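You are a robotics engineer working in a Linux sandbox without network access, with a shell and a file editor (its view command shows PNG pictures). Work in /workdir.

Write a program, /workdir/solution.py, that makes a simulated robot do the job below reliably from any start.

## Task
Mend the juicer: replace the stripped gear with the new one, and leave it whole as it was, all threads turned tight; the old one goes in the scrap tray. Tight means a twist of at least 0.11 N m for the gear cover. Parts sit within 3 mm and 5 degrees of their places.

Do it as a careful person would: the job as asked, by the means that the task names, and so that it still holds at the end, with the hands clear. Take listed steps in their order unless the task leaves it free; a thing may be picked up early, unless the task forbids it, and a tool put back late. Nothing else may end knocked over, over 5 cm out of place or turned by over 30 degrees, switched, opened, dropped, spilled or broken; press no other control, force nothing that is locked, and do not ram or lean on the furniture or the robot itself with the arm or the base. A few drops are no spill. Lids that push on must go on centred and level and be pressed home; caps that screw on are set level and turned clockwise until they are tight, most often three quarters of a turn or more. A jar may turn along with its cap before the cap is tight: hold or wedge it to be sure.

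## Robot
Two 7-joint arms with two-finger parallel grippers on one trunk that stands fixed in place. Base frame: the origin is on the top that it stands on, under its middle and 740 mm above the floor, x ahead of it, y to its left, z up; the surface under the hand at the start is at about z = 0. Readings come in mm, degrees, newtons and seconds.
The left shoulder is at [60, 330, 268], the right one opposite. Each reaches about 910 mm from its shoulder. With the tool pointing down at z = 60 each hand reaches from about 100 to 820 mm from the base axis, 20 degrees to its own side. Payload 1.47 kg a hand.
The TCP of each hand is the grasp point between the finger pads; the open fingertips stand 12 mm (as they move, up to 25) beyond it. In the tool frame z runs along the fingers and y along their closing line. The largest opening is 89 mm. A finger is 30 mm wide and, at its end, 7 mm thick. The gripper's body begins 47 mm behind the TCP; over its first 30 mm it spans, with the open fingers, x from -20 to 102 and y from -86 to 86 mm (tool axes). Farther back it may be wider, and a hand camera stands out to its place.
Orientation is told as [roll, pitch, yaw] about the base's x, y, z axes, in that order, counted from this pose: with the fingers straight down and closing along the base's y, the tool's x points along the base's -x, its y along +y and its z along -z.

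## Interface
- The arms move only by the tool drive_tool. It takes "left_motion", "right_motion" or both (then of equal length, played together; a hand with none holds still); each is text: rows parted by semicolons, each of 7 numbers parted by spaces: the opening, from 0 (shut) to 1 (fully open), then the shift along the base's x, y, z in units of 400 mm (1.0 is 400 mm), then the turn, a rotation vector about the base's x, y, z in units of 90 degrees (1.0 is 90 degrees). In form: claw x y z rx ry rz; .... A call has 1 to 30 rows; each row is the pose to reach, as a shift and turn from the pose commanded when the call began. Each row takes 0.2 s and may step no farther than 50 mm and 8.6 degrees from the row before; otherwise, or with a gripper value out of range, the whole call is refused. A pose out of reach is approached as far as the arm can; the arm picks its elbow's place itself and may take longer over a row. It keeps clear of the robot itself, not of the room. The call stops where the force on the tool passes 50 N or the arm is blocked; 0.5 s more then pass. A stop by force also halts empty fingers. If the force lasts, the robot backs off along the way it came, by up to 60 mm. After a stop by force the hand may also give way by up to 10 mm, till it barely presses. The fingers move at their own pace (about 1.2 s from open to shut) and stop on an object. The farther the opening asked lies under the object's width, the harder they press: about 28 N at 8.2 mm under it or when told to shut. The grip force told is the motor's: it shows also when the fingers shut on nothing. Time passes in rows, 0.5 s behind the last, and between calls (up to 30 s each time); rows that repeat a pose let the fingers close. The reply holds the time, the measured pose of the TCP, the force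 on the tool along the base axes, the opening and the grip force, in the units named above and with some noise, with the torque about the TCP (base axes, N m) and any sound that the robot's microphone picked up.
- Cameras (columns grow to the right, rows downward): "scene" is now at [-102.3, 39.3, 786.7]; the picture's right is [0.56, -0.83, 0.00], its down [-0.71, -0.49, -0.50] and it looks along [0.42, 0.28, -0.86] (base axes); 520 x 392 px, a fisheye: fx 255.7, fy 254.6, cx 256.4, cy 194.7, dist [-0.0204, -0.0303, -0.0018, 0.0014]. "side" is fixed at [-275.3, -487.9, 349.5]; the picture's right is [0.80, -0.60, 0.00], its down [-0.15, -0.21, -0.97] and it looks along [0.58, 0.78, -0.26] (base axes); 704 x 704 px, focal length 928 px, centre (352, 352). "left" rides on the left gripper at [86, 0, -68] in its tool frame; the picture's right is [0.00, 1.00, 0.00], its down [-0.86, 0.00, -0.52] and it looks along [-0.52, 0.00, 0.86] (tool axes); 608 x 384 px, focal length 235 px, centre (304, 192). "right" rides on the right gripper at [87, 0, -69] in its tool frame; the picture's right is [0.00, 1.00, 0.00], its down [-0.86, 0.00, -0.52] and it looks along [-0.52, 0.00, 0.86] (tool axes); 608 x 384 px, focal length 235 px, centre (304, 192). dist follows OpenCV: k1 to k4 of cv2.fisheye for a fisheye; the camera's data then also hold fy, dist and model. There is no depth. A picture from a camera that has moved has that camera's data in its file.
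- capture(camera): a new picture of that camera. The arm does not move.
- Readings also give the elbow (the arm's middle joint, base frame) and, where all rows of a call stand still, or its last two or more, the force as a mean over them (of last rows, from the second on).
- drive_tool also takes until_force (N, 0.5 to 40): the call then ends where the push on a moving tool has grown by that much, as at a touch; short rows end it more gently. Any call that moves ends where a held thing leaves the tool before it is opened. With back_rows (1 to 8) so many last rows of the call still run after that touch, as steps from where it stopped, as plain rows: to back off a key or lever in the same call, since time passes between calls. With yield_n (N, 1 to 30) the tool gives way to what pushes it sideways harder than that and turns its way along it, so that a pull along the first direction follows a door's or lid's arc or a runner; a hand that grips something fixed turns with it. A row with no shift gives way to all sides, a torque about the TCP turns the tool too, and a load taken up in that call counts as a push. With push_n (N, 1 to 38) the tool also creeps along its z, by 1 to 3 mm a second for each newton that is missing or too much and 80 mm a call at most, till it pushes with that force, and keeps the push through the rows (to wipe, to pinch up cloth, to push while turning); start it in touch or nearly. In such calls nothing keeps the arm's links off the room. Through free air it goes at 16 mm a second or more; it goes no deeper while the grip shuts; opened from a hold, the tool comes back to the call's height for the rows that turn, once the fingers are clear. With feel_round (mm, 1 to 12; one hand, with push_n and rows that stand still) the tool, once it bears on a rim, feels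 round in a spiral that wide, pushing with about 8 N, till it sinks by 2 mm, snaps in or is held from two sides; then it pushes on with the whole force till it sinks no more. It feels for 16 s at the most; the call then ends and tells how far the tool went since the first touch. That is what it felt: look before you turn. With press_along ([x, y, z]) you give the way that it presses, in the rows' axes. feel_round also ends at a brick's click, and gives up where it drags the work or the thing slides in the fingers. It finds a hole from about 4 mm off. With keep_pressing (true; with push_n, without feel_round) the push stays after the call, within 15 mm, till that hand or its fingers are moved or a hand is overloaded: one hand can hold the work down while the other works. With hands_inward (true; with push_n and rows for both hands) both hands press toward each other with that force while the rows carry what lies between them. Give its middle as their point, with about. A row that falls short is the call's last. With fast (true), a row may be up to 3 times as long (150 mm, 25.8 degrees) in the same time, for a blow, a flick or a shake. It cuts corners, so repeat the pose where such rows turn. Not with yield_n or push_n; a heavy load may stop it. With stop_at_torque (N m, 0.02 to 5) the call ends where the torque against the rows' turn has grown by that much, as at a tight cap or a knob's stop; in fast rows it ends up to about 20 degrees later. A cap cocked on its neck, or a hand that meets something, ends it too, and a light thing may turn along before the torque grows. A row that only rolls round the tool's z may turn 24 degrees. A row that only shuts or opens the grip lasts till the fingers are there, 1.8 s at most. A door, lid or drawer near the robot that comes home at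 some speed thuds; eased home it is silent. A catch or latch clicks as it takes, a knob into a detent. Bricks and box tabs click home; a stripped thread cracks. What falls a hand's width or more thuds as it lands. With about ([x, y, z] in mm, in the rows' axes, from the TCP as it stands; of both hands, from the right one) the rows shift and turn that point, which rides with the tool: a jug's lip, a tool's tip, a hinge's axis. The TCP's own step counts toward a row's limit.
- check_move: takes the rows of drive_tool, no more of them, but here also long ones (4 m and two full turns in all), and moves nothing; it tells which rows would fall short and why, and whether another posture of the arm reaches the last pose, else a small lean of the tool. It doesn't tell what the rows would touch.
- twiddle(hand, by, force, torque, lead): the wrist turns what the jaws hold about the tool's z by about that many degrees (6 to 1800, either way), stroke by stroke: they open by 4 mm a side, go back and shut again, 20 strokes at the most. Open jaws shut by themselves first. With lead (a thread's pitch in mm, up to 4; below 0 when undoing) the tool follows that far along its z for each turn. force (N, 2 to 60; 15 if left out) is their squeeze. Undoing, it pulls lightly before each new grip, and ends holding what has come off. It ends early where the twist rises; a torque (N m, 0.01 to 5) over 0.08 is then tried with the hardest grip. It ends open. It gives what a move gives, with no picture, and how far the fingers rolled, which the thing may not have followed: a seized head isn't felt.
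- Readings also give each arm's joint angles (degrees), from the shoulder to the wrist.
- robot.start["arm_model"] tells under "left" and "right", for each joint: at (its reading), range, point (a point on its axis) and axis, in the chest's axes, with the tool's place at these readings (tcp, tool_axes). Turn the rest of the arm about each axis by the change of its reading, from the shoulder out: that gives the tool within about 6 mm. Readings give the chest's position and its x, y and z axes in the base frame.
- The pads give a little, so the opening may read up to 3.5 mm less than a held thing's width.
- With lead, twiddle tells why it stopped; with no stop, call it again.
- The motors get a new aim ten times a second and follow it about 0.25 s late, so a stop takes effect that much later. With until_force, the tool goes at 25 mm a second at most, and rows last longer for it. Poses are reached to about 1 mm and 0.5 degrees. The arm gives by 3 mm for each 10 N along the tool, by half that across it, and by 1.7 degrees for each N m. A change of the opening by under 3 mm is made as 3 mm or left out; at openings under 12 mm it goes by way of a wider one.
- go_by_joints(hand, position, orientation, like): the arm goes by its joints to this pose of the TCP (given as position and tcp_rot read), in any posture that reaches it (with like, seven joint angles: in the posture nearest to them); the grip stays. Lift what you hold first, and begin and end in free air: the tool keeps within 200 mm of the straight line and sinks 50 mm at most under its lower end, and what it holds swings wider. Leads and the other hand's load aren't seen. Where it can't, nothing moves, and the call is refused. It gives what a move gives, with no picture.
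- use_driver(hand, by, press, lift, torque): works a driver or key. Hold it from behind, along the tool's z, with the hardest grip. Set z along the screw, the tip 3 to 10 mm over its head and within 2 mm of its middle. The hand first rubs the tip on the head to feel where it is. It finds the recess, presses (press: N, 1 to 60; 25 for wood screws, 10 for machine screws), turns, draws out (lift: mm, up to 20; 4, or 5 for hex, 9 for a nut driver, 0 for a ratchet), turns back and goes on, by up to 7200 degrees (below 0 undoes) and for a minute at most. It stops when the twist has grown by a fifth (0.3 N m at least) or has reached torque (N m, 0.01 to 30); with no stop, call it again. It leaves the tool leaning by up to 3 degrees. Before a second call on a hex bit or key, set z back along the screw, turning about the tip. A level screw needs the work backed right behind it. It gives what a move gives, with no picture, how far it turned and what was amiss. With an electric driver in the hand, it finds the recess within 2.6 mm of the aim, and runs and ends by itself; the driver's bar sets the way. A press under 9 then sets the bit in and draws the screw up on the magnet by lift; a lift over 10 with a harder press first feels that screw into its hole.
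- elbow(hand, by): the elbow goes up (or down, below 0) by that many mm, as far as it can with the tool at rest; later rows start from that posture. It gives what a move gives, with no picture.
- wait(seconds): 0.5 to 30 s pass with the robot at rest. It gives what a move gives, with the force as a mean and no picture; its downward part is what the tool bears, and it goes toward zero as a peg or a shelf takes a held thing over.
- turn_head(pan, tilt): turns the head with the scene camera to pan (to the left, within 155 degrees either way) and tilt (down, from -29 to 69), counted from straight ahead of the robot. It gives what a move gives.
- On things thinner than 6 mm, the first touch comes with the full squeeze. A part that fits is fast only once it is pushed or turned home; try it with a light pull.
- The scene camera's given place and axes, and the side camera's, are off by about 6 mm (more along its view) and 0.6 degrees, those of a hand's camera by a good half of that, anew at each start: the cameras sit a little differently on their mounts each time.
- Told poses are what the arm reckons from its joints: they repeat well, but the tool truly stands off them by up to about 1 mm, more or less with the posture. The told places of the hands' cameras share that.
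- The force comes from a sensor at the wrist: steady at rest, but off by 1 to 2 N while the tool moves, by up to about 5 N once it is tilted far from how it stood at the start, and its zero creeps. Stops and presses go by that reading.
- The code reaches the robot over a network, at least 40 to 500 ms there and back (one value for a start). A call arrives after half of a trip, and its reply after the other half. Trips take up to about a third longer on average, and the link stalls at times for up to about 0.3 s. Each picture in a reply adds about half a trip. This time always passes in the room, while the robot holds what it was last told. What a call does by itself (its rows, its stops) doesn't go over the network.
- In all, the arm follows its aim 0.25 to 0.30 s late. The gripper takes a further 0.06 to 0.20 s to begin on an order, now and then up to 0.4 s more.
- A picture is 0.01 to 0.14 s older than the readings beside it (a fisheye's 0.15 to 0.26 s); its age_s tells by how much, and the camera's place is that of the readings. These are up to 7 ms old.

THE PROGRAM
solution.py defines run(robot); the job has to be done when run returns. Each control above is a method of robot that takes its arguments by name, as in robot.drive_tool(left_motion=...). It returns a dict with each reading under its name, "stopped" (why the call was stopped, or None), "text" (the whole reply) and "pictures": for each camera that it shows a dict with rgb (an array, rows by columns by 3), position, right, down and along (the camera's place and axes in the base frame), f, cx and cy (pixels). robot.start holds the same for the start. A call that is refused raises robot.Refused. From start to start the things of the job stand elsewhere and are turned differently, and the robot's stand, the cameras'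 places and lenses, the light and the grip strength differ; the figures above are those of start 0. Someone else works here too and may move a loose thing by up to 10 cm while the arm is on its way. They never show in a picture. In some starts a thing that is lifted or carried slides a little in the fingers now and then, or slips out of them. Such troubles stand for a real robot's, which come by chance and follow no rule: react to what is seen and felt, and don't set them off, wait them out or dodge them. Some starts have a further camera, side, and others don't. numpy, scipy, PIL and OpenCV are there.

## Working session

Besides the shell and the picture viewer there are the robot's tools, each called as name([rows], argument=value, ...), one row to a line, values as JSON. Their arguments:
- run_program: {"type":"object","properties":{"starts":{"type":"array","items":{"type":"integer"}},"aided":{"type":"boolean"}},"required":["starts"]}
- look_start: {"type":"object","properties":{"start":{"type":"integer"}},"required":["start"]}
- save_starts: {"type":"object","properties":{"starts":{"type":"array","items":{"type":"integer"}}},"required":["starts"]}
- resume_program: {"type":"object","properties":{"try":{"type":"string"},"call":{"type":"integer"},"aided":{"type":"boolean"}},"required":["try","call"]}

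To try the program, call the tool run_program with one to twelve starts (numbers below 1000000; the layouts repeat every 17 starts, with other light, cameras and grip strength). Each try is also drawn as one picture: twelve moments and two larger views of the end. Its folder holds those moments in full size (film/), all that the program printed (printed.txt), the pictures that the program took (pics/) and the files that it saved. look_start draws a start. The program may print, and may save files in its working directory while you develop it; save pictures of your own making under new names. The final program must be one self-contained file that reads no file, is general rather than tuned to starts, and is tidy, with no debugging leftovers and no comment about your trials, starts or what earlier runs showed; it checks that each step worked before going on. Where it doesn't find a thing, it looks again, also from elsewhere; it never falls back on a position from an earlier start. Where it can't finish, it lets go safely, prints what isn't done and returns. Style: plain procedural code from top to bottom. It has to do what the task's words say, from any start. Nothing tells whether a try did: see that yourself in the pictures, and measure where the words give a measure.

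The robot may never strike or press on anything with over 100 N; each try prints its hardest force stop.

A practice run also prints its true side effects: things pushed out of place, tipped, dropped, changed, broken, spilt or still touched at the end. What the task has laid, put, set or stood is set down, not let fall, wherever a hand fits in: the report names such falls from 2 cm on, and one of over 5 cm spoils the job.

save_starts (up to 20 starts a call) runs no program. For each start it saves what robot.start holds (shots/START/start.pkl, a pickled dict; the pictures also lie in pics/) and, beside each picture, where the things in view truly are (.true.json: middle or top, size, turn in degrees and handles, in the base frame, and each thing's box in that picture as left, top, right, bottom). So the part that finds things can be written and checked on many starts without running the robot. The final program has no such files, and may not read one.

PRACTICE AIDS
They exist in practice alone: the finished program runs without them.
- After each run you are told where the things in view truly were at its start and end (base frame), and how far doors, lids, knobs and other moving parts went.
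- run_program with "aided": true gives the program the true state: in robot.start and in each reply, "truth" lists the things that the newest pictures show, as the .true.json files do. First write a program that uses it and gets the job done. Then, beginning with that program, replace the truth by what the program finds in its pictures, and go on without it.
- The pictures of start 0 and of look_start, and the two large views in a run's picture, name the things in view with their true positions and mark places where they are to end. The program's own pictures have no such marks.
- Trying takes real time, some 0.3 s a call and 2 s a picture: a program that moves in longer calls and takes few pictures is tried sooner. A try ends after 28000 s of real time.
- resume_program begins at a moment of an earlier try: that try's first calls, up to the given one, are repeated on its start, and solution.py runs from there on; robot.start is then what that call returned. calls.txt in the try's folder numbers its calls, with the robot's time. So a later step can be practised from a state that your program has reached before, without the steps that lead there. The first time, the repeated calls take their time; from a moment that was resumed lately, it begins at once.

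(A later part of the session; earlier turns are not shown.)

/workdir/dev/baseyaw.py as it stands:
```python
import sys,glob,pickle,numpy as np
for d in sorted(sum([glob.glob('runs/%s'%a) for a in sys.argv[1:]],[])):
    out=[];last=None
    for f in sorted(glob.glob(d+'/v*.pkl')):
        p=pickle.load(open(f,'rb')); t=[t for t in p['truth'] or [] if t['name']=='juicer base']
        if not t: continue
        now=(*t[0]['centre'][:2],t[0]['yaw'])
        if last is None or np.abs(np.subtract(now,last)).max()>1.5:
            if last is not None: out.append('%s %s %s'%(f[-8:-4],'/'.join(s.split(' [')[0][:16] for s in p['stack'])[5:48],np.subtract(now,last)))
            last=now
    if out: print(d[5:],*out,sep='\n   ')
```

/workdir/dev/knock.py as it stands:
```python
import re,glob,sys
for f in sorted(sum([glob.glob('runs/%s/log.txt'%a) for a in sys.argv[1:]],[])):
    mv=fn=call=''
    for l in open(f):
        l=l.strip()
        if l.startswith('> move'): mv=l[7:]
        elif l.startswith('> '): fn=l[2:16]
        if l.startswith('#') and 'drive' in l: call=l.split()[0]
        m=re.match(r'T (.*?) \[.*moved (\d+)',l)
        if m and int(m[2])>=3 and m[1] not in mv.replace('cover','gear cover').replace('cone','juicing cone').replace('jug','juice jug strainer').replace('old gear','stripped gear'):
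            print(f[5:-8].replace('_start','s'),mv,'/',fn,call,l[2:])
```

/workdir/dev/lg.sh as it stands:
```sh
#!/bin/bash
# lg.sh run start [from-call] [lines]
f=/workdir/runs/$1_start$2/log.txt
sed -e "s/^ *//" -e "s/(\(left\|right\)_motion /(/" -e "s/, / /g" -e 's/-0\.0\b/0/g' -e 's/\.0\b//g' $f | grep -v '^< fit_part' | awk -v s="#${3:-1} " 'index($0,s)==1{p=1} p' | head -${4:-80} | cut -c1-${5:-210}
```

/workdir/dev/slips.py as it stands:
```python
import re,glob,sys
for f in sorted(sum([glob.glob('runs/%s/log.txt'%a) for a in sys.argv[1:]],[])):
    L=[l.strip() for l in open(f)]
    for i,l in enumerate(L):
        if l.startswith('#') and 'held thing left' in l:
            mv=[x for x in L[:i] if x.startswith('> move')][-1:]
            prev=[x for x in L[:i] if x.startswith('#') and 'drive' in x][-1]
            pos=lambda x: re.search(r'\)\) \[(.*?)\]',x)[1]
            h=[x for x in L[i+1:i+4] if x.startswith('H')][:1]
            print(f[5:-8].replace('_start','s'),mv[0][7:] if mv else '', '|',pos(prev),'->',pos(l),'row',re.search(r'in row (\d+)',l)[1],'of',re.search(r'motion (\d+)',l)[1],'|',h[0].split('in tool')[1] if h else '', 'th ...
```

```bash
cd /workdir && dev/lg.sh 030 76 200 75 220 | grep -v "^> \(check_part\|free_the\)"; python dev/baseyaw.py '030_*'
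```

```text
#200 check_move every row is in reach
#201 t330.4 drive ((24)) [208.6 236.7 274.3] [0 -0.1 -164.9] F [0.5 -0.5 0.5] M [0.07 0.06 -0.01] w 0 J7 61.7 stopped in row 20 (right hand): the held thing left the tool; the commanded pose is now the measured one
H gear cover in tool [-24.6 105.8 239.3] tilt 151 footz -22
!! Trouble('the hand was stopped on its way: stopped in row 20 (right hand): the held thing left the tool; the commanded pose is now the measured one')
> recover cover
#202 t331.5 drive ((2)) [208.6 236.9 274.1] [0 -0.1 -164.9] F [0.3 -0.4 0.5] M [0.07 0.03 0] w 54.5 J7 61.7 
T gear cover [210 131 25] tilt 177 yaw -56 footz -3 moved 11
#203 t332.6 drive ((2)) [208.6 236.9 274.1] [0 -0.1 -164.9] F [0.3 -0.3 0.6] M [0.05 0.03 0] w 54.5 J7 61.7 
> find_again cover
#204 t333.9 drive ((3)) [208.3 236.5 329.9] [0 -0.1 -164.9] F [-0.3 -0.1 0.7] M [0.03 -0.06 0] w 54.5 J7 61.7 
#205 capture v034
< recognise cover [208.6 236.7 0] 220 = [236.5 291.8 0] err [26.5 160.8]
> examine cover
> clear_the_way [236.5 291.8 64]
#206 t335.8 drive ((3)) [268 199 330.4] [-0.1 -0.1 -164.9] F [0.1 -0.2 0.6] M [0.04 -0.01 0] w 54.5 J7 54.4 
#207 t337.5 drive ((5)) [295.4 88.4 329.4] [0 -0.1 -164.9] F [0.2 -0.1 0.4] M [0.03 0.01 0] w 54.5 J7 45.5 
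#208 t339.8 drive ((8)) [295.5 88.6 329.2] [0 -0.1 -119.4] F [0.3 -0.4 0.6] M [0.09 0.03 0] w 54.5 J7 0.1 
!! Trouble('the hand cannot get there')
> recover cover
#209 t341.3 drive ((2)) [295.6 88.4 330.1] [0 -0.1 -119.4] F [0.1 -0.3 0.1] M [0.05 0 0] w 62.4 J7 0.1 
#210 t342.4 drive ((2)) [295.6 88.4 330.1] [0 -0.1 -119.4] F [0.2 -0.3 0.3] M [0.06 0.02 0] w 62.4 J7 0.1 
> find_again cover
#211 t343.5 drive ((2)) [295.6 88.4 330.1] [0 -0.1 -119.4] F [-0.1 -0.4 0.2] M [0.07 -0.02 0] w 62.4 J7 0.1 
#212 capture v035
< recognise cover [236.5 291.8 0] 220 = [212.6 131.9 0] err [2.6 0.9]
> examine cover
#213 check_move every row is in reach
GAP 27 examine cover
#214 t347.4 drive ((10)) [212.5 132.1 114.8] [0 -0.1 -165] F [0.1 -0.1 0.7] M [0.03 0.01 0] w 54.5 J7 58.6 
#215 capture v036
< recognise cover [212.6 131.9 0] = [210 131.9 0] err [0 0.9]
< examine cover = {..} 
> examine base
#216 check_move every row is in reach
GAP 68 examine base
#217 t350.5 drive ((8)) [242.3 287.8 219.2] [0.3 0.2 165.3] F [0.1 -0.4 0.2] M [0.07 0 0] w 21.4 J7 89.2 
#218 capture v037
< recognise base [242.6 287.4 0] = [242.6 287.9 0] err [-0.4 0.9]
< examine base = {..} 
> move cover base
> grip cover
> examine cover
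#219 check_move every row is in reach
GAP 28 examine cover
#220 t353.5 drive ((8)) [209.9 131.9 114.8] [-0.1 0.1 -165.1] F [0 0 0.1] M [0.02 -0.01 0] w 54.5 J7 58.5 
#221 capture v038
< recognise cover [210 131.9 0] = None 
#222 t355.7 drive ((5)) [209.8 131.6 225.1] [-0.1 0.1 -165.1] F [0.3 -0.4 0.6] M [0.05 0.05 0] w 54.5 J7 57.5 
#223 capture v039
< recognise cover [210 131.9 0] 200 = [208.2 128.3 0] err [-1.8 -2.7]
#224 check_move every row is in reach
GAP 32 examine cover
#225 t358.3 drive ((5)) [208.2 128.2 114.4] [0 0 -165.1] F [0.3 -0.2 0.7] M [0.04 0.03 0] w 54.5 J7 58.9 
#226 capture v040
< recognise cover [208.2 128.3 0] = None 
#227 t360.5 drive ((5)) [208.6 128 224.6] [-0.1 0.1 -165.1] F [-0.4 -0.2 0.2] M [0.04 -0.06 0.02] w 54.5 J7 57.5 
#228 capture v041
< recognise cover [208.2 128.3 0] 200 = None 
!! Trouble('the cover is not where it was')
> recover cover
#229 t362.6 drive ((2)) [208.5 128.1 224.2] [-0.1 0.1 -165.1] F [-0.3 -0.1 0.4] M [0.03 -0.05 0.02] w 62.4 J7 57.5 
#230 t363.9 drive ((3)) [207.8 128.8 260.5] [-0.1 0.1 -165.1] F [0.3 -0.4 0.5] M [0.09 0.04 0.01] w 62.4 J7 57.4 
> find_again cover
#231 t365.2 drive ((3)) [208 128.1 330.6] [-0.1 0.1 -165.1] F [0 -0.3 0.3] M [0.06 -0.01 -0.01] w 62.4 J7 57.3 
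#232 capture v042
< recognise cover [208.2 128.3 0] 220 = [237.9 305.3 0] err [27.9 174.3]
> examine cover
> clear_the_way [237.9 305.3 64]
#233 t367.8 drive ((6)) [295.2 33.6 330.4] [0 0.1 -164.9] F [0 -0.3 0.6] M [0.06 0 0] w 62.4 J7 42.4 
030_start73
   v031 cover base/screw_tight /regrip_cover 195 [-1. -1. -2.]
030_start91
   v032 cover base/screw_tight /regrip_cover 195 [-1. -1. -2.]
030_start93
   v015 cover table/unscrew /regrip_cover -20 [-3.  1.  3.]
   v016 cover table/check_part cover/examine cover [-2.  1.  2.]
```

View /workdir/runs/030_start76/film.png

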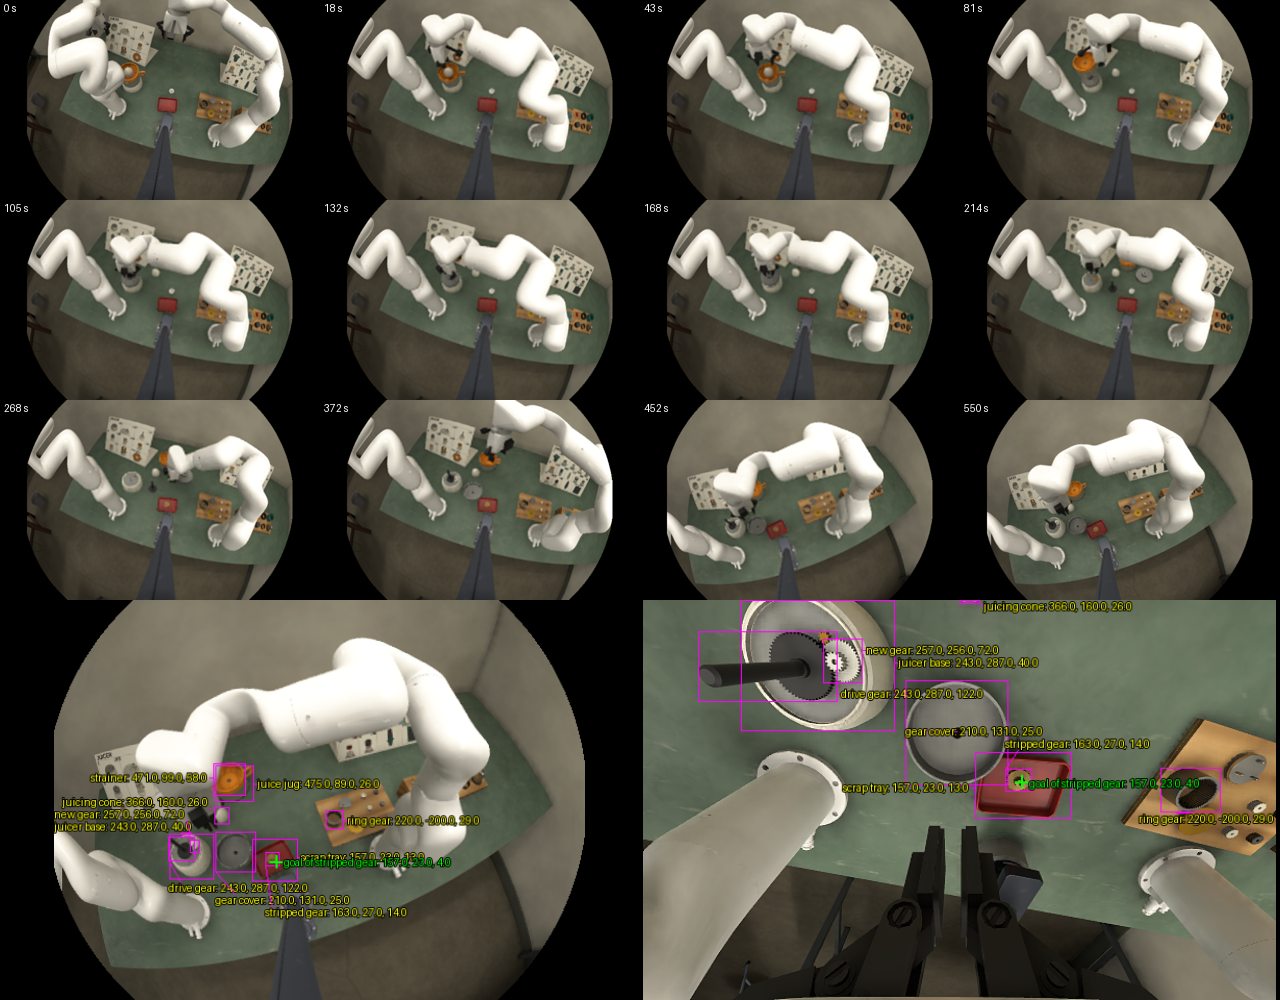

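```bash
cd /workdir && cat > dev/part.sh <<'EOF'
#!/bin/bash
# part.sh run start "move label" from to
f=/workdir/runs/$1_start$2/log.txt; n=$(grep -n "^> move $3" $f | head -1 | cut -d: -f1)
tail -n +$n $f | sed -e "s/^ *//" -e "s/(\(left\|right\)_motion /(/" -e "s/, / /g" -e 's/stop_at_torque/sat/' -e 's/ drive//' | grep -v "^H\|check_move\|^[<>G]" | sed -n ${4:-1},${5:-40}p | cut -c1-${6:-150}
EOF
chmod +x dev/part.sh; dev/part.sh 030 93 "cover table" 4 38; echo; dev/part.sh 030 91 "cover base" 11 36
```

```text
#59 t116.3 ((15) (until_force 4.00)) [243.7 287.0 128.2] [0.1 0.0 -165.1] F [-0.3 0.0 0.3] M [0.02 -0.04 0.01] w 54.0 J7 59.2 
#60 t118.8 ((2)) [243.8 286.8 128.3] [0.1 0.1 -165.1] F [-0.4 -0.1 0.3] M [0.0 -0.08 0.0] w 38.4 J7 59.2 
#63 t121.7 ((7) (sat 0.80)) [243.9 286.6 128.6] [0.1 0.1 -126.1] F [0.3 -0.5 0.6] M [0.05 0.01 0.03] w 38.4 J7 23.1 
#64 t124.0 ((7) (sat 0.80)) [244.0 286.6 129.4] [0.1 0.0 -86.9] F [0.1 -0.3 0.3] M [0.02 -0.03 0.03] w 38.4 J7 -13.3 
#65 t126.3 ((7) (sat 0.80)) [244.2 286.7 129.7] [0.1 -0.1 -47.7] F [0.1 -0.1 0.2] M [0.0 -0.01 0.02] w 38.4 J7 -49.6 
#66 t128.6 ((7) (sat 0.80)) [244.4 286.8 130.0] [0.1 -0.1 -8.4] F [0.3 -0.1 0.2] M [0.0 -0.01 0.02] w 38.4 J7 -86.1 
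#67 t130.2 ((2)) [244.4 286.8 130.0] [0.1 -0.1 -8.5] F [-0.1 0.1 0.4] M [0.0 -0.02 0.01] w 53.5 J7 -86.1 
#68 t131.3 ((1)) [244.4 286.8 129.9] [0.1 -0.1 -8.5] F [-0.3 -0.3 0.0] M [0.05 -0.05 0.01] w 53.5 J7 -86.1 
#69 t133.9 ((8)) [244.5 287.2 130.1] [-0.2 -0.1 178.1] F [0.4 0.2 0.4] M [0.0 0.05 0.0] w 53.5 J7 75.4 
#70 t135.2 ((2)) [244.0 287.2 129.6] [-0.1 -0.2 156.8] F [0.0 -0.3 0.1] M [0.06 -0.01 0.0] w 53.5 J7 94.3 
#71 capture v014
#72 t137.1 ((2)) [244.4 287.1 129.7] [-0.1 -0.2 156.9] F [0.0 -0.3 0.0] M [0.05 -0.01 0.01] w 53.5 J7 94.2 
#73 t139.6 ((2)) [242.5 287.7 130.0] [-0.3 0.1 156.8] F [-2.6 0.3 1.7] M [0.0 0.03 0.01] w 38.4 J7 94.7 
#74 t141.9 ((7) (sat 0.80)) [242.7 286.4 130.1] [-0.2 -0.1 -164.6] F [-2.6 -1.9 1.3] M [0.04 -0.01 -0.02] w 38.4 J7 58.7 
#75 t144.1 ((7) (sat 0.80)) [243.2 285.8 130.4] [-0.1 0.0 -125.7] F [-0.8 -2.5 1.3] M [0.03 0.02 -0.02] w 38.4 J7 22.6 
#76 t146.4 ((7) (sat 0.80)) [244.4 285.4 131.0] [-0.1 -0.1 -86.3] F [2.0 -4.7 2.7] M [-0.05 0.09 -0.02] w 38.4 J7 -14.0 
#77 t148.8 ((7) (sat 0.80)) [245.2 285.7 131.0] [0.0 0.2 -47.3] F [3.3 -0.3 1.7] M [-0.02 0.09 -0.03] w 38.4 J7 -50.2 
#78 t151.1 ((7) (sat 0.80)) [243.2 287.5 131.4] [0.1 0.3 -8.4] F [1.1 5.2 -0.7] M [0.06 0.08 -0.03] w 38.4 J7 -86.3 
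T juicer base [241.0 288.0 40.0] tilt 0 yaw -64.0 footz 0.0 moved 3
T gear [241.0 288.0 122.0] tilt 0 yaw -64.0 footz 70.0 moved 3
#79 t153.4 ((2)) [243.2 285.4 130.6] [0.1 0.2 -8.3] F [0.0 -0.1 0.1] M [0.03 0.0 0.0] w 53.5 J7 -86.4 
#80 t154.6 ((1)) [243.1 285.4 129.4] [0.0 0.2 -8.3] F [0.0 0.0 0.0] M [0.01 -0.01 0.0] w 53.5 J7 -86.3 
#81 t157.1 ((8)) [243.9 285.2 129.7] [0.2 -0.1 178.0] F [0.2 0.1 0.4] M [-0.03 0.02 0.0] w 53.5 J7 75.6 
#82 t158.4 ((2)) [243.2 285.5 130.1] [-0.1 0.3 156.7] F [-0.1 -0.2 0.0] M [0.03 -0.02 0.0] w 53.5 J7 95.8 
#83 capture v015
#84 t160.3 ((2)) [240.7 287.5 130.5] [-0.1 0.3 156.9] F [0.0 0.1 0.1] M [-0.01 0.0 -0.01] w 53.5 J7 95.9 
#85 t162.1 ((2)) [240.0 288.5 130.7] [-0.2 -0.2 156.5] F [-0.6 2.9 0.1] M [0.05 0.04 0.01] w 38.4 J7 96.0 
#86 t164.4 ((7) (sat 0.80)) [240.0 287.7 130.9] [-0.1 -0.4 -164.6] F [-2.1 -1.7 1.3] M [0.05 0.02 -0.02] w 38.4 J7 59.8 
#87 t166.7 ((7) (sat 0.80)) [240.4 286.5 131.2] [-0.1 0.0 -125.3] F [-0.6 -2.9 1.2] M [0.05 0.24 -0.03] w 38.4 J7 23.5 
#88 t169.0 ((7) (sat 0.80)) [241.4 286.3 131.6] [-0.1 -0.2 -86.7] F [2.2 -1.3 0.4] M [0.0 0.0 0.01] w 38.4 J7 -12.4 
#89 t171.3 ((7) (sat 0.80)) [242.6 286.6 131.8] [0.1 -0.1 -47.4] F [2.6 -0.2 0.4] M [-0.1 -0.06 -0.02] w 38.4 J7 -49.6 
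#90 t173.7 ((7) (sat 0.80)) [240.6 287.7 132.3] [0.4 0.0 -8.4] F [0.5 2.0 1.0] M [0.04 -0.07 0.0] w 38.4 J7 -85.7 
T juicer base [239.0 289.0 40.0] tilt 0 yaw -62.0 footz 0.0 moved 2
T gear [239.0 289.0 122.0] tilt 0 yaw -62.0 footz 70.0 moved 2
#91 t176.0 ((7) (until_force 6.00)) [241.4 286.9 137.4] [0.1 0.1 -8.5] F [0.1 0.0 -0.7] M [0.01 0.02 0.0] w 38.4 J7 -85.9 

#188 t304.4 ((29) (until_force 3.00)) [309.9 -61.3 130.6] [-0.2 0.1 0.0] F [-0.8 2.7 0.4] M [-0.13 0.01 0.02] w 37.5 J7 -120.1 
#191 t306.5 ((2)) [310.4 -62.8 130.6] [0.2 -0.1 0.0] F [-0.2 0.3 -0.1] M [-0.04 0.0 0.0] w 53.9 J7 -119.4 
#192 t307.4 ((1)) [310.4 -62.7 130.6] [0.2 -0.1 0.0] F [-0.2 0.4 0.0] M [-0.07 -0.01 0.0] w 53.9 J7 -119.4 
#193 t309.7 ((8)) [310.2 -62.4 130.5] [-0.2 -0.2 173.6] F [-0.2 0.1 -0.4] M [-0.02 -0.02 0.0] w 53.9 J7 52.6 
#194 t310.8 ((2)) [310.7 -62.1 131.1] [0.0 0.0 -165.2] F [-0.2 0.0 -0.4] M [0.0 0.0 -0.01] w 53.9 J7 73.8 
#195 capture v030
#196 t312.4 ((2)) [309.6 -62.0 131.2] [0.0 0.0 -165.3] F [0.0 0.1 -0.3] M [-0.01 0.01 0.0] w 53.9 J7 73.7 
#197 t314.1 ((2)) [309.6 -61.7 131.3] [-0.1 0.0 -165.3] F [0.3 2.6 0.4] M [0.03 -0.02 -0.01] w 38.8 J7 73.8 
#198 t316.1 ((6) (sat 0.20) (push_n 3.00)) [309.3 -61.0 130.9] [-0.1 0.0 154.9] F [0.1 4.2 2.5] M [-0.01 0.0 0.02] w 38.8 J7 34.3 
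#199 t318.0 ((6) (sat 0.20) (push_n 3.00)) [309.7 -60.5 130.6] [-0.1 0.0 114.9] F [2.1 -0.6 1.6] M [0.05 0.03 -0.04] w 38.8 J7 -5.5 
#200 t319.9 ((6) (sat 0.20) (push_n 3.00)) [310.4 -60.6 130.1] [-0.1 0.0 75.2] F [1.4 2.8 3.2] M [-0.01 0.0 0.01] w 38.8 J7 -45.0 
#201 t321.8 ((6) (sat 0.20)) [310.9 -60.8 129.8] [-0.1 0.0 37.6] F [2.5 -1.1 1.8] M [0.03 0.01 0.01] w 38.8 J7 -82.2 
#202 t323.8 ((6) (sat 0.20)) [310.8 -61.2 129.6] [-0.1 -0.1 -0.2] F [2.8 -2.4 1.7] M [0.05 -0.01 0.01] w 38.8 J7 -119.6 
#203 t325.5 ((2)) [310.4 -60.2 128.8] [-0.1 -0.1 -0.2] F [-0.2 0.1 -0.4] M [-0.01 -0.02 0.0] w 53.9 J7 -119.6 
#204 t326.4 ((1)) [310.5 -60.1 129.9] [-0.1 -0.1 -0.2] F [-0.3 0.0 -0.4] M [0.0 -0.03 -0.01] w 53.9 J7 -119.7 
#205 t328.8 ((8)) [310.9 -60.4 129.6] [0.3 0.1 173.4] F [-0.3 -0.1 0.1] M [0.03 -0.02 0.0] w 53.9 J7 52.5 
#206 t329.9 ((2)) [310.5 -60.7 129.6] [0.3 0.1 -164.9] F [-0.3 -0.2 0.0] M [0.03 -0.03 -0.01] w 53.9 J7 74.3 
#207 capture v031
#208 t331.4 ((2)) [308.8 -62.4 129.2] [0.3 0.1 -165.0] F [0.1 0.0 0.1] M [0.01 0.02 0.0] w 53.9 J7 74.4 
#209 t333.0 ((2)) [308.7 -61.9 129.2] [0.1 0.1 -165.0] F [-0.2 0.8 -0.2] M [-0.04 0.0 -0.01] w 37.5 J7 74.4 
#210 t335.1 ((7) (sat 0.20)) [308.7 -60.7 129.1] [0.1 0.0 156.0] F [-2.8 4.2 1.4] M [-0.09 -0.09 0.01] w 37.5 J7 35.4 
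#211 t337.2 ((7) (sat 0.20)) [309.4 -59.7 128.8] [0.2 0.0 117.2] F [2.6 3.3 0.3] M [-0.01 -0.01 0.03] w 37.5 J7 -3.1 
#212 t339.4 ((7) (sat 0.20)) [310.6 -59.8 128.5] [0.0 0.0 77.8] F [2.2 1.2 -0.3] M [0.0 0.03 0.02] w 37.5 J7 -42.2 
#213 t341.5 ((7) (sat 0.20)) [311.1 -60.2 128.4] [-0.1 -0.1 38.9] F [3.4 0.6 -0.3] M [0.08 0.03 0.0] w 37.5 J7 -80.4 
#214 t343.6 ((7) (sat 0.20)) [310.4 -61.4 127.9] [-0.2 0.0 -0.4] F [0.7 -4.0 -0.6] M [0.04 0.01 0.04] w 37.5 J7 -119.3 
#215 t345.6 ((2)) [310.2 -59.7 128.8] [0.0 0.0 -0.1] F [-0.2 0.0 -0.4] M [0.01 -0.01 0.0] w 53.9 J7 -119.1 
```

```bash
cd /workdir && python dev/knock.py '030_*' | cut -c1-200; python dev/slips.py '030_*' | cut -c1-200; dev/lg.sh 030 86 149 8 200; dev/lg.sh 029 81 127 8 200; grep "^> move" runs/030_start83/log.txt | tr '\n' ' '; for s in 73 90; do grep -B3 "T juicer leaflet" runs/030_start$s/log.txt | cut -c1-200 | sed 's/^ *//'; done
```

```text
030s85 new gear base / examine new ge #148 drive gear [139.0 73.0 52.0] tilt 0 yaw -116.0 footz 0.0 moved 92
030s93 cover table / regrip_cover - #78 juicer base [241.0 288.0 40.0] tilt 0 yaw -64.0 footz 0.0 moved 3
030s93 cover table / regrip_cover - #78 drive gear [241.0 288.0 122.0] tilt 0 yaw -64.0 footz 70.0 moved 3
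030s93 cover table / regrip_cover - #93 drive gear [242.0 288.0 122.0] tilt 4 yaw -74.0 footz 68.0 moved 3
030s76 cover base | 394.8, -35.0, 82.0 -> 208.6, 236.7, 274.3 row 20 of 24 |  [-24.6 105.8 239.3] tilt 151 footz -22.0 
030s88 cone table | 240.9, 227.6, 219.9 -> 380.1, 160.3, 107.1 row 11 of 13 |  [0.2 1.9 81.1] tilt 0 footz 0.0 thud
030s90 cover table | 334.7, -193.7, 256.5 -> 320.5, 85.1, 87.2 row 15 of 15 |  [9.5 18.8 62.2] tilt 0 footz 0.0 
#149 capture v024
< recognise new gear [44.7 111.1 0] = [42.4 108.3 0] err [-0.6 0.3]
< examine new gear = {..} 
#150 t227.1 drive ((4)) [42.1 108.2 49.8] [-0.1 0.2 -44.7] F [0.1 0.6 0.2] M [-0.1 0.01 0.01] w 22.4 J7 -29.3 
T new gear [0 162 10] tilt 0 yaw 97 footz 0 moved 69
#151 t229.9 drive ((11) (until_force 2.50)) [42.3 108.4 28.2] [-0.1 0.1 -44.7] F [0 0.6 0.2] M [-0.11 -0.01 0.01] w 22.4 J7 -26.1 
!! Trouble('the fingers did not come down round the new gear')
> recover new gear
#127 capture v022
< recognise new gear [141.6 -89.8 0] = [138.6 -88.3 0] err [-0.4 0.7]
< examine new gear = {..} 
#128 t201.5 drive ((4)) [138.4 -88.6 49.8] [0.1 -0.1 75] F [0.1 0.1 0.2] M [-0.01 0.01 0] w 22.4 J7 -19.8 
T new gear [102 -54 10] tilt 0 yaw 146 footz 0 moved 51
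#129 t204.3 drive ((11) (until_force 2.50)) [138.9 -88.1 28.6] [0.1 -0.1 75] F [0.2 0 0.1] M [0.01 0.01 0] w 22.4 J7 -17.7 
!! Trouble('the fingers did not come down round the new gear')
> recover new gear
> move cone table > move jug table > move cover table > move drive gear table > move old gear tray > move new gear base > move drive gear base > move cover base > move jug base > move cone base 
```

```bash
cd /workdir && cat build.sh && wc -l src/*.py && cat src/00_head.py src/10_motion.py
```

```text
#!/bin/bash
cd /workdir; cat src/*.py > solution.py; [ "$1" = final ] || cat dev/hooks.py >> solution.py; [ "$1" = inject ] && { cat dev/inject.py >> solution.py; echo "INJ.update($2)" >> solution.py; }; python -m pyflakes solution.py 2>/dev/null | head; python -c "import ast;ast.parse(open('solution.py').read())"; wc -l solution.py
   91 src/00_head.py
  159 src/10_motion.py
  201 src/20_vision.py
  286 src/30_room.py
  266 src/40_finding.py
  562 src/50_job.py
 1565 total
"""Mends the juicer: takes it apart, swaps the stripped gear for the new one and builds it up again.

Lengths are in mm, angles in degrees, places in the robot's base frame. A part's place is that of its
foot: the middle of its underside.
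"""
import cv2
import numpy as np
from scipy import ndimage
from scipy.optimize import least_squares
from scipy.spatial.transform import Rotation

# seat: height of the foot on the juicer; slack: how far over it a touch still counts as home.
# grip: height of the TCP over the foot. opening and width: the fingers before and after they shut.
# patch: colour, radius and height of the part seen from above. shape: contours as (sign, rings); each is
# the outline of its rings (radius, height), lighter (1) or darker (-1) than what lies around, or either (0).
PARTS = {
    'base': dict(radius=68, height=81, seat=0, opening=22, patch=('grey', 64, 45),
                 shape=[(1, [(67.6, 3), (68, 12), (65, 45), (59.5, 62), (54.5, 67)]), (-1, [(52.1, 66.6)])]),
    'old gear': dict(radius=17, height=19, seat=62, grip=31, opening=22, width=13.3, patch=('yellow', 16, 8)),
    'new gear': dict(radius=17, height=19, seat=62, slack=9, grip=31, opening=22, width=13.3,
                     patch=('white', 16, 8)),
    'drive gear': dict(radius=27, height=104, seat=70, slack=6, grip=62, opening=36, width=12, patch=('dark', 26, 6),
                       shape=[(0, [(27.3, 2), (27.3, 7)]), (-1, [(5.6, 14), (5.6, 98), (3, 104)])]),
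    'cover': dict(radius=59, height=49, seat=62, slack=10, grip=64, opening=54, width=38.7, patch=('grey', 59, 20),
                  shape=[(0, [(59.1, 25.8)]), (-1, [(6.8, 49)])]),
    'jug': dict(radius=62, height=72, seat=89, slack=24, grip=45, opening=36, width=10.8, patch=('orange', 61, 66),
                shape=[(0, [(61.5, 52), (61.4, 71.8)]), (-1, [(57.2, 70.8)])]),
    'cone': dict(radius=27, height=52, seat=139, slack=10, grip=28, opening=70, width=54, patch=('grey', 27, 18),
                 shape=[(0, [(27.4, 1), (27.1, 16), (23.7, 28), (16.6, 40), (7.8, 49), (1, 52)])]),
    'tray': dict(radius=72, height=25, patch=('red', 55, 14)),
}
SMALL_GEARS = ('old gear', 'new gear')
ASSEMBLY = ('new gear', 'drive gear', 'cover', 'jug', 'cone')
BORE_HEIGHT = 18.6          # of a small gear's top
PIN_RADIUS = 34.0           # from the juicer's axis to the small gear's pin, over which the jug's handle belongs
PINION_ANGLE = 37.3         # round the juicer's axis from that pin to the motor's pinion
HANDLE_LINE = ((72, 41), (77, 41), (82, 40), (87, 38), (91, 35), (94, 30), (95, 24))
HANDLE_GRIP = 86.0          # from the jug's axis to where its handle is held
SPOUT = 64.0                # from the jug's axis to the middle of its spout, opposite the handle
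COVER_GRIP = 128.5          # lowest TCP at the cover's knob that keeps the palm off the shaft
THREAD_LEAD = 3.0
THREAD_TURN = 540.0
TIGHT = 0.11                # N m
GIVE = 0.25                 # mm by which the hand yields to each newton that pushes it sideways
TRAY_FLOOR = 4.0
SLIDE = 20.0                # how far a part may sink in the fingers and still be held

FULL_OPENING = 88.8
SHOULDER = {'left': np.array([60.0, 330.0, 0.0]), 'right': np.array([60.0, -330.0, 0.0])}
INWARD = {'left': -1, 'right': 1}
LOOKOUTS = ((35, 420, 0), (5, 400, -45), (60, 450, 45), (-25, 400, 0))      # the arm's swing and reach, the head's pan
LEVELS = (0, 30, 55, 85, 120, 165, 220, 280)
CELL = 5.0
LEAN = -25.0                # the tool's pitch for things that an upright hand does not reach
PITCH_PACE = 4.0

NOW = {}        # the robot, its newest readings and the hand at work
AIM = {}        # for each hand: the commanded place, orientation, pitch, unwound yaw and opening
MOUNT = {}      # for each camera: its offset and turn on its mount
ROOM = {}       # what is known of the free space over the table
PLACES = {}     # for each thing: where its foot was last seen or put
BUILT = []      # the parts that sit on the juicer, from the base up
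HELD = {}       # the part in the hand and its foot in tool axes
JOB = {}        # how far the work has come


class Trouble(Exception):
    """A step did not work."""


def wrap(angle):
    return (angle + 180) % 360 - 180


def heading(angle):
    return np.array([np.cos(np.radians(angle)), np.sin(np.radians(angle)), 0.0])


def bearing(start, end):
    offset = np.asarray(end) - start
    return np.degrees(np.arctan2(offset[..., 1], offset[..., 0]))


def apart(one, other):
    return np.linalg.norm((np.asarray(one) - other)[..., :2], axis=-1)


def at_height(place, z):
    return np.array([place[0], place[1], z], float)


# ---------------------------------------------------------------- arms

def order(control, **arguments):
    """Calls a control of the robot and keeps its readings."""
    try:
        reply = getattr(NOW['robot'], control)(**arguments)
    except NOW['robot'].Refused as refusal:
        raise Trouble('the robot refused a move: %s' % refusal)
    NOW.update({key: value for key, value in reply.items() if key.startswith(('left_', 'right_', 'head'))})
    return reply


def orientation(roll, pitch, yaw):
    return Rotation.from_euler('xyz', [roll, pitch, yaw], degrees=True).as_matrix() @ np.diag([-1.0, 1.0, -1.0])


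def tool_pose(hand):
    return np.array(NOW[hand + '_position'], float), orientation(*NOW[hand + '_tcp_rot'])


def fingertip(opening):
    """How far the fingertips stand beyond the TCP."""
    return np.sqrt(55 ** 2 - (opening / 2 - 9) ** 2) - 30


def trust_readings(hand, share=1.0):
    """Moves the hand's commanded pose, as this program reckons it, toward the measured one."""
    aim = AIM[hand]
    place, turn = tool_pose(hand)
    slip = Rotation.from_matrix(turn @ aim['turn'].T).as_rotvec()
    aim['place'] = aim['place'] + share * (place - aim['place'])
    aim['turn'] = Rotation.from_rotvec(share * slip).as_matrix() @ aim['turn']
    aim['yaw'] += share * wrap(NOW[hand + '_tcp_rot'][2] - aim['yaw'])


def wrist_angle(hand, place, yaw):
    """About where the last joint stands with the tool at this place and yaw."""
    swing = wrap(bearing(SHOULDER[hand], place) - bearing(SHOULDER[hand], AIM[hand]['place']))
    return wrap(INWARD[hand] * NOW[hand + '_joint angles'][6] + swing - yaw + AIM[hand]['yaw'])


def unwound(hand, place, yaw):
    """The same yaw, counted so that the wrist gets there within its range."""
    swing = wrap(bearing(SHOULDER[hand], place) - bearing(SHOULDER[hand], AIM[hand]['place']))
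    return AIM[hand]['yaw'] + INWARD[hand] * NOW[hand + '_joint angles'][6] + swing - wrist_angle(hand, place, yaw)


def steps_through(hand, stops, pace, turn_pace):
    """Cuts the way through these (place, yaw) into steps of at most that many mm and degrees."""
    place, yaw = AIM[hand]['place'], AIM[hand]['yaw']
    steps = []
    for next_place, next_yaw in stops:
        count = int(np.ceil(max(np.linalg.norm(next_place - place) / pace, abs(next_yaw - yaw) / turn_pace) - 0.01))
        steps += [(place + (next_place - place) * i / count, yaw + (next_yaw - yaw) * i / count)
                  for i in range(1, count + 1)]
        place, yaw = next_place, next_yaw
    return steps or [(place, yaw)]


def present_pitch(hand):
    return np.degrees(np.arcsin(np.clip(AIM[hand]['turn'][2, 0], -1, 1)))


def motion_rows(hand, steps, opening):
    aim = AIM[hand]
    rows, pitch = [], present_pitch(hand)
    for place, yaw in steps:
        pitch += np.clip(aim['pitch'] - pitch, -PITCH_PACE, PITCH_PACE)
        turn = Rotation.from_matrix(orientation(0, pitch, yaw) @ aim['turn'].T).as_rotvec(degrees=True)
        numbers = np.r_[min(opening / FULL_OPENING, 1), (place - aim['place']) / 400, turn / 90]
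        rows.append(' '.join('%.5f' % number for number in numbers))
    return {hand + '_motion': '; '.join(rows)}


def drive(stops, opening=None, pace=35.0, turn_pace=7.5, settle=1, **options):
    """Moves the working hand through these (place, yaw). Gives why it stopped short, or None."""
    hand = NOW['hand']
    aim = AIM[hand]
    aim['opening'] = aim['opening'] if opening is None else opening
    steps = steps_through(hand, stops, pace, turn_pace)
    steps += steps[-1:] * max(settle, int(abs(aim['pitch'] - present_pitch(hand)) / PITCH_PACE) + 1 - len(steps))
    while steps:
        count = min(len(steps), 30)
        while abs(steps[count - 1][1] - aim['yaw']) > 175:
            count -= 1
        reply = order('drive_tool', **motion_rows(hand, steps[:count], aim['opening']), **options)
        (place, yaw), steps = steps[count - 1], steps[count:]
        (reached, turned), turn = tool_pose(hand), orientation(0, aim['pitch'], yaw)
        short = 'out of reach' in reply['text'] and (
            np.linalg.norm(reached - place) > 3 or np.linalg.norm(turned - turn) > 0.075)
        if reply['stopped'] and 'until_force' in options:
            aim.update(place=at_height(place, reached[2]), turn=turn, yaw=yaw)
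            if apart(reached, place) > 3:
                trust_readings(hand)
        elif reply['stopped'] or short or 'feel_round' in options:
            trust_readings(hand)
        else:
            aim.update(place=at_height(place, reached[2]) if 'push_n' in options else place, turn=turn, yaw=yaw)
            trust_readings(hand, 0.25)
        if reply['stopped'] or short:
            return reply['stopped'] or 'out of reach'
    return None


def set_height(z, **options):
    aim = AIM[NOW['hand']]
    return drive([(at_height(aim['place'], z), aim['yaw'])], **options)


def feel_down(z, pace=2.5, force=3.0):
    """Lowers the hand to z, or till it touches something. Gives why it stopped, or None."""
    return set_height(z, pace=pace, until_force=force, settle=0)


def set_fingers(opening):
    set_height(AIM[NOW['hand']]['place'][2], opening=opening)
    return NOW[NOW['hand'] + '_width']


def set_pitch(pitch):
    """Leans the tool about the line along which its fingers close; below 0 the camera sinks."""
    aim = AIM[NOW['hand']]
    aim['pitch'] = pitch
    if set_height(aim['place'][2]):
        raise Trouble('the hand cannot lean here')


def hand_height():
    return NOW[NOW['hand'] + '_position'][2]


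def first_refused(stops, opening):
    """The number of the first of these stops that the arm would not get to, or None."""
    hand = NOW['hand']
    steps = steps_through(hand, stops, 1e4, 80)
    aim = AIM[hand]
    rows = ['%.4f %.5f %.5f %.5f 0 0 %.5f' % (min(opening / FULL_OPENING, 1), *(place - aim['place']) / 400,
                                              (yaw - aim['yaw']) / 90) for place, yaw in steps]
    text = order('check_move', **{hand + '_motion': '; '.join(rows)})['text']
    if 'fall short' not in text:
        return None
    row = int(text.split('row ')[1].replace(',', ' ').split()[0])
    return next((i for i in range(len(stops)) if len(steps_through(hand, stops[:i + 1], 1e4, 80)) >= row), 0)


def go_to_posture(hand, joints):
    """Brings an arm into a posture by its joints."""
    model = NOW['arm_model'][hand]
    place, turn = np.array(model['tcp'], float), np.array(model['tool_axes'], float).T
    for i in reversed(range(7)):
        axis = np.array(model['axis'][i]) / np.linalg.norm(model['axis'][i])
        swing = Rotation.from_rotvec(axis * (joints[i] - model['at'][i]), degrees=True).as_matrix()
        place, turn = model['point'][i] + swing @ (place - model['point'][i]), swing @ turn
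    angles = Rotation.from_matrix(turn @ orientation(0, 0, 0)).as_euler('xyz', degrees=True)
    order('go_by_joints', hand=hand, position=(place + NOW['chest position']).tolist(),
          orientation=angles.tolist(), like=[float(angle) for angle in joints])
    trust_readings(hand)
```

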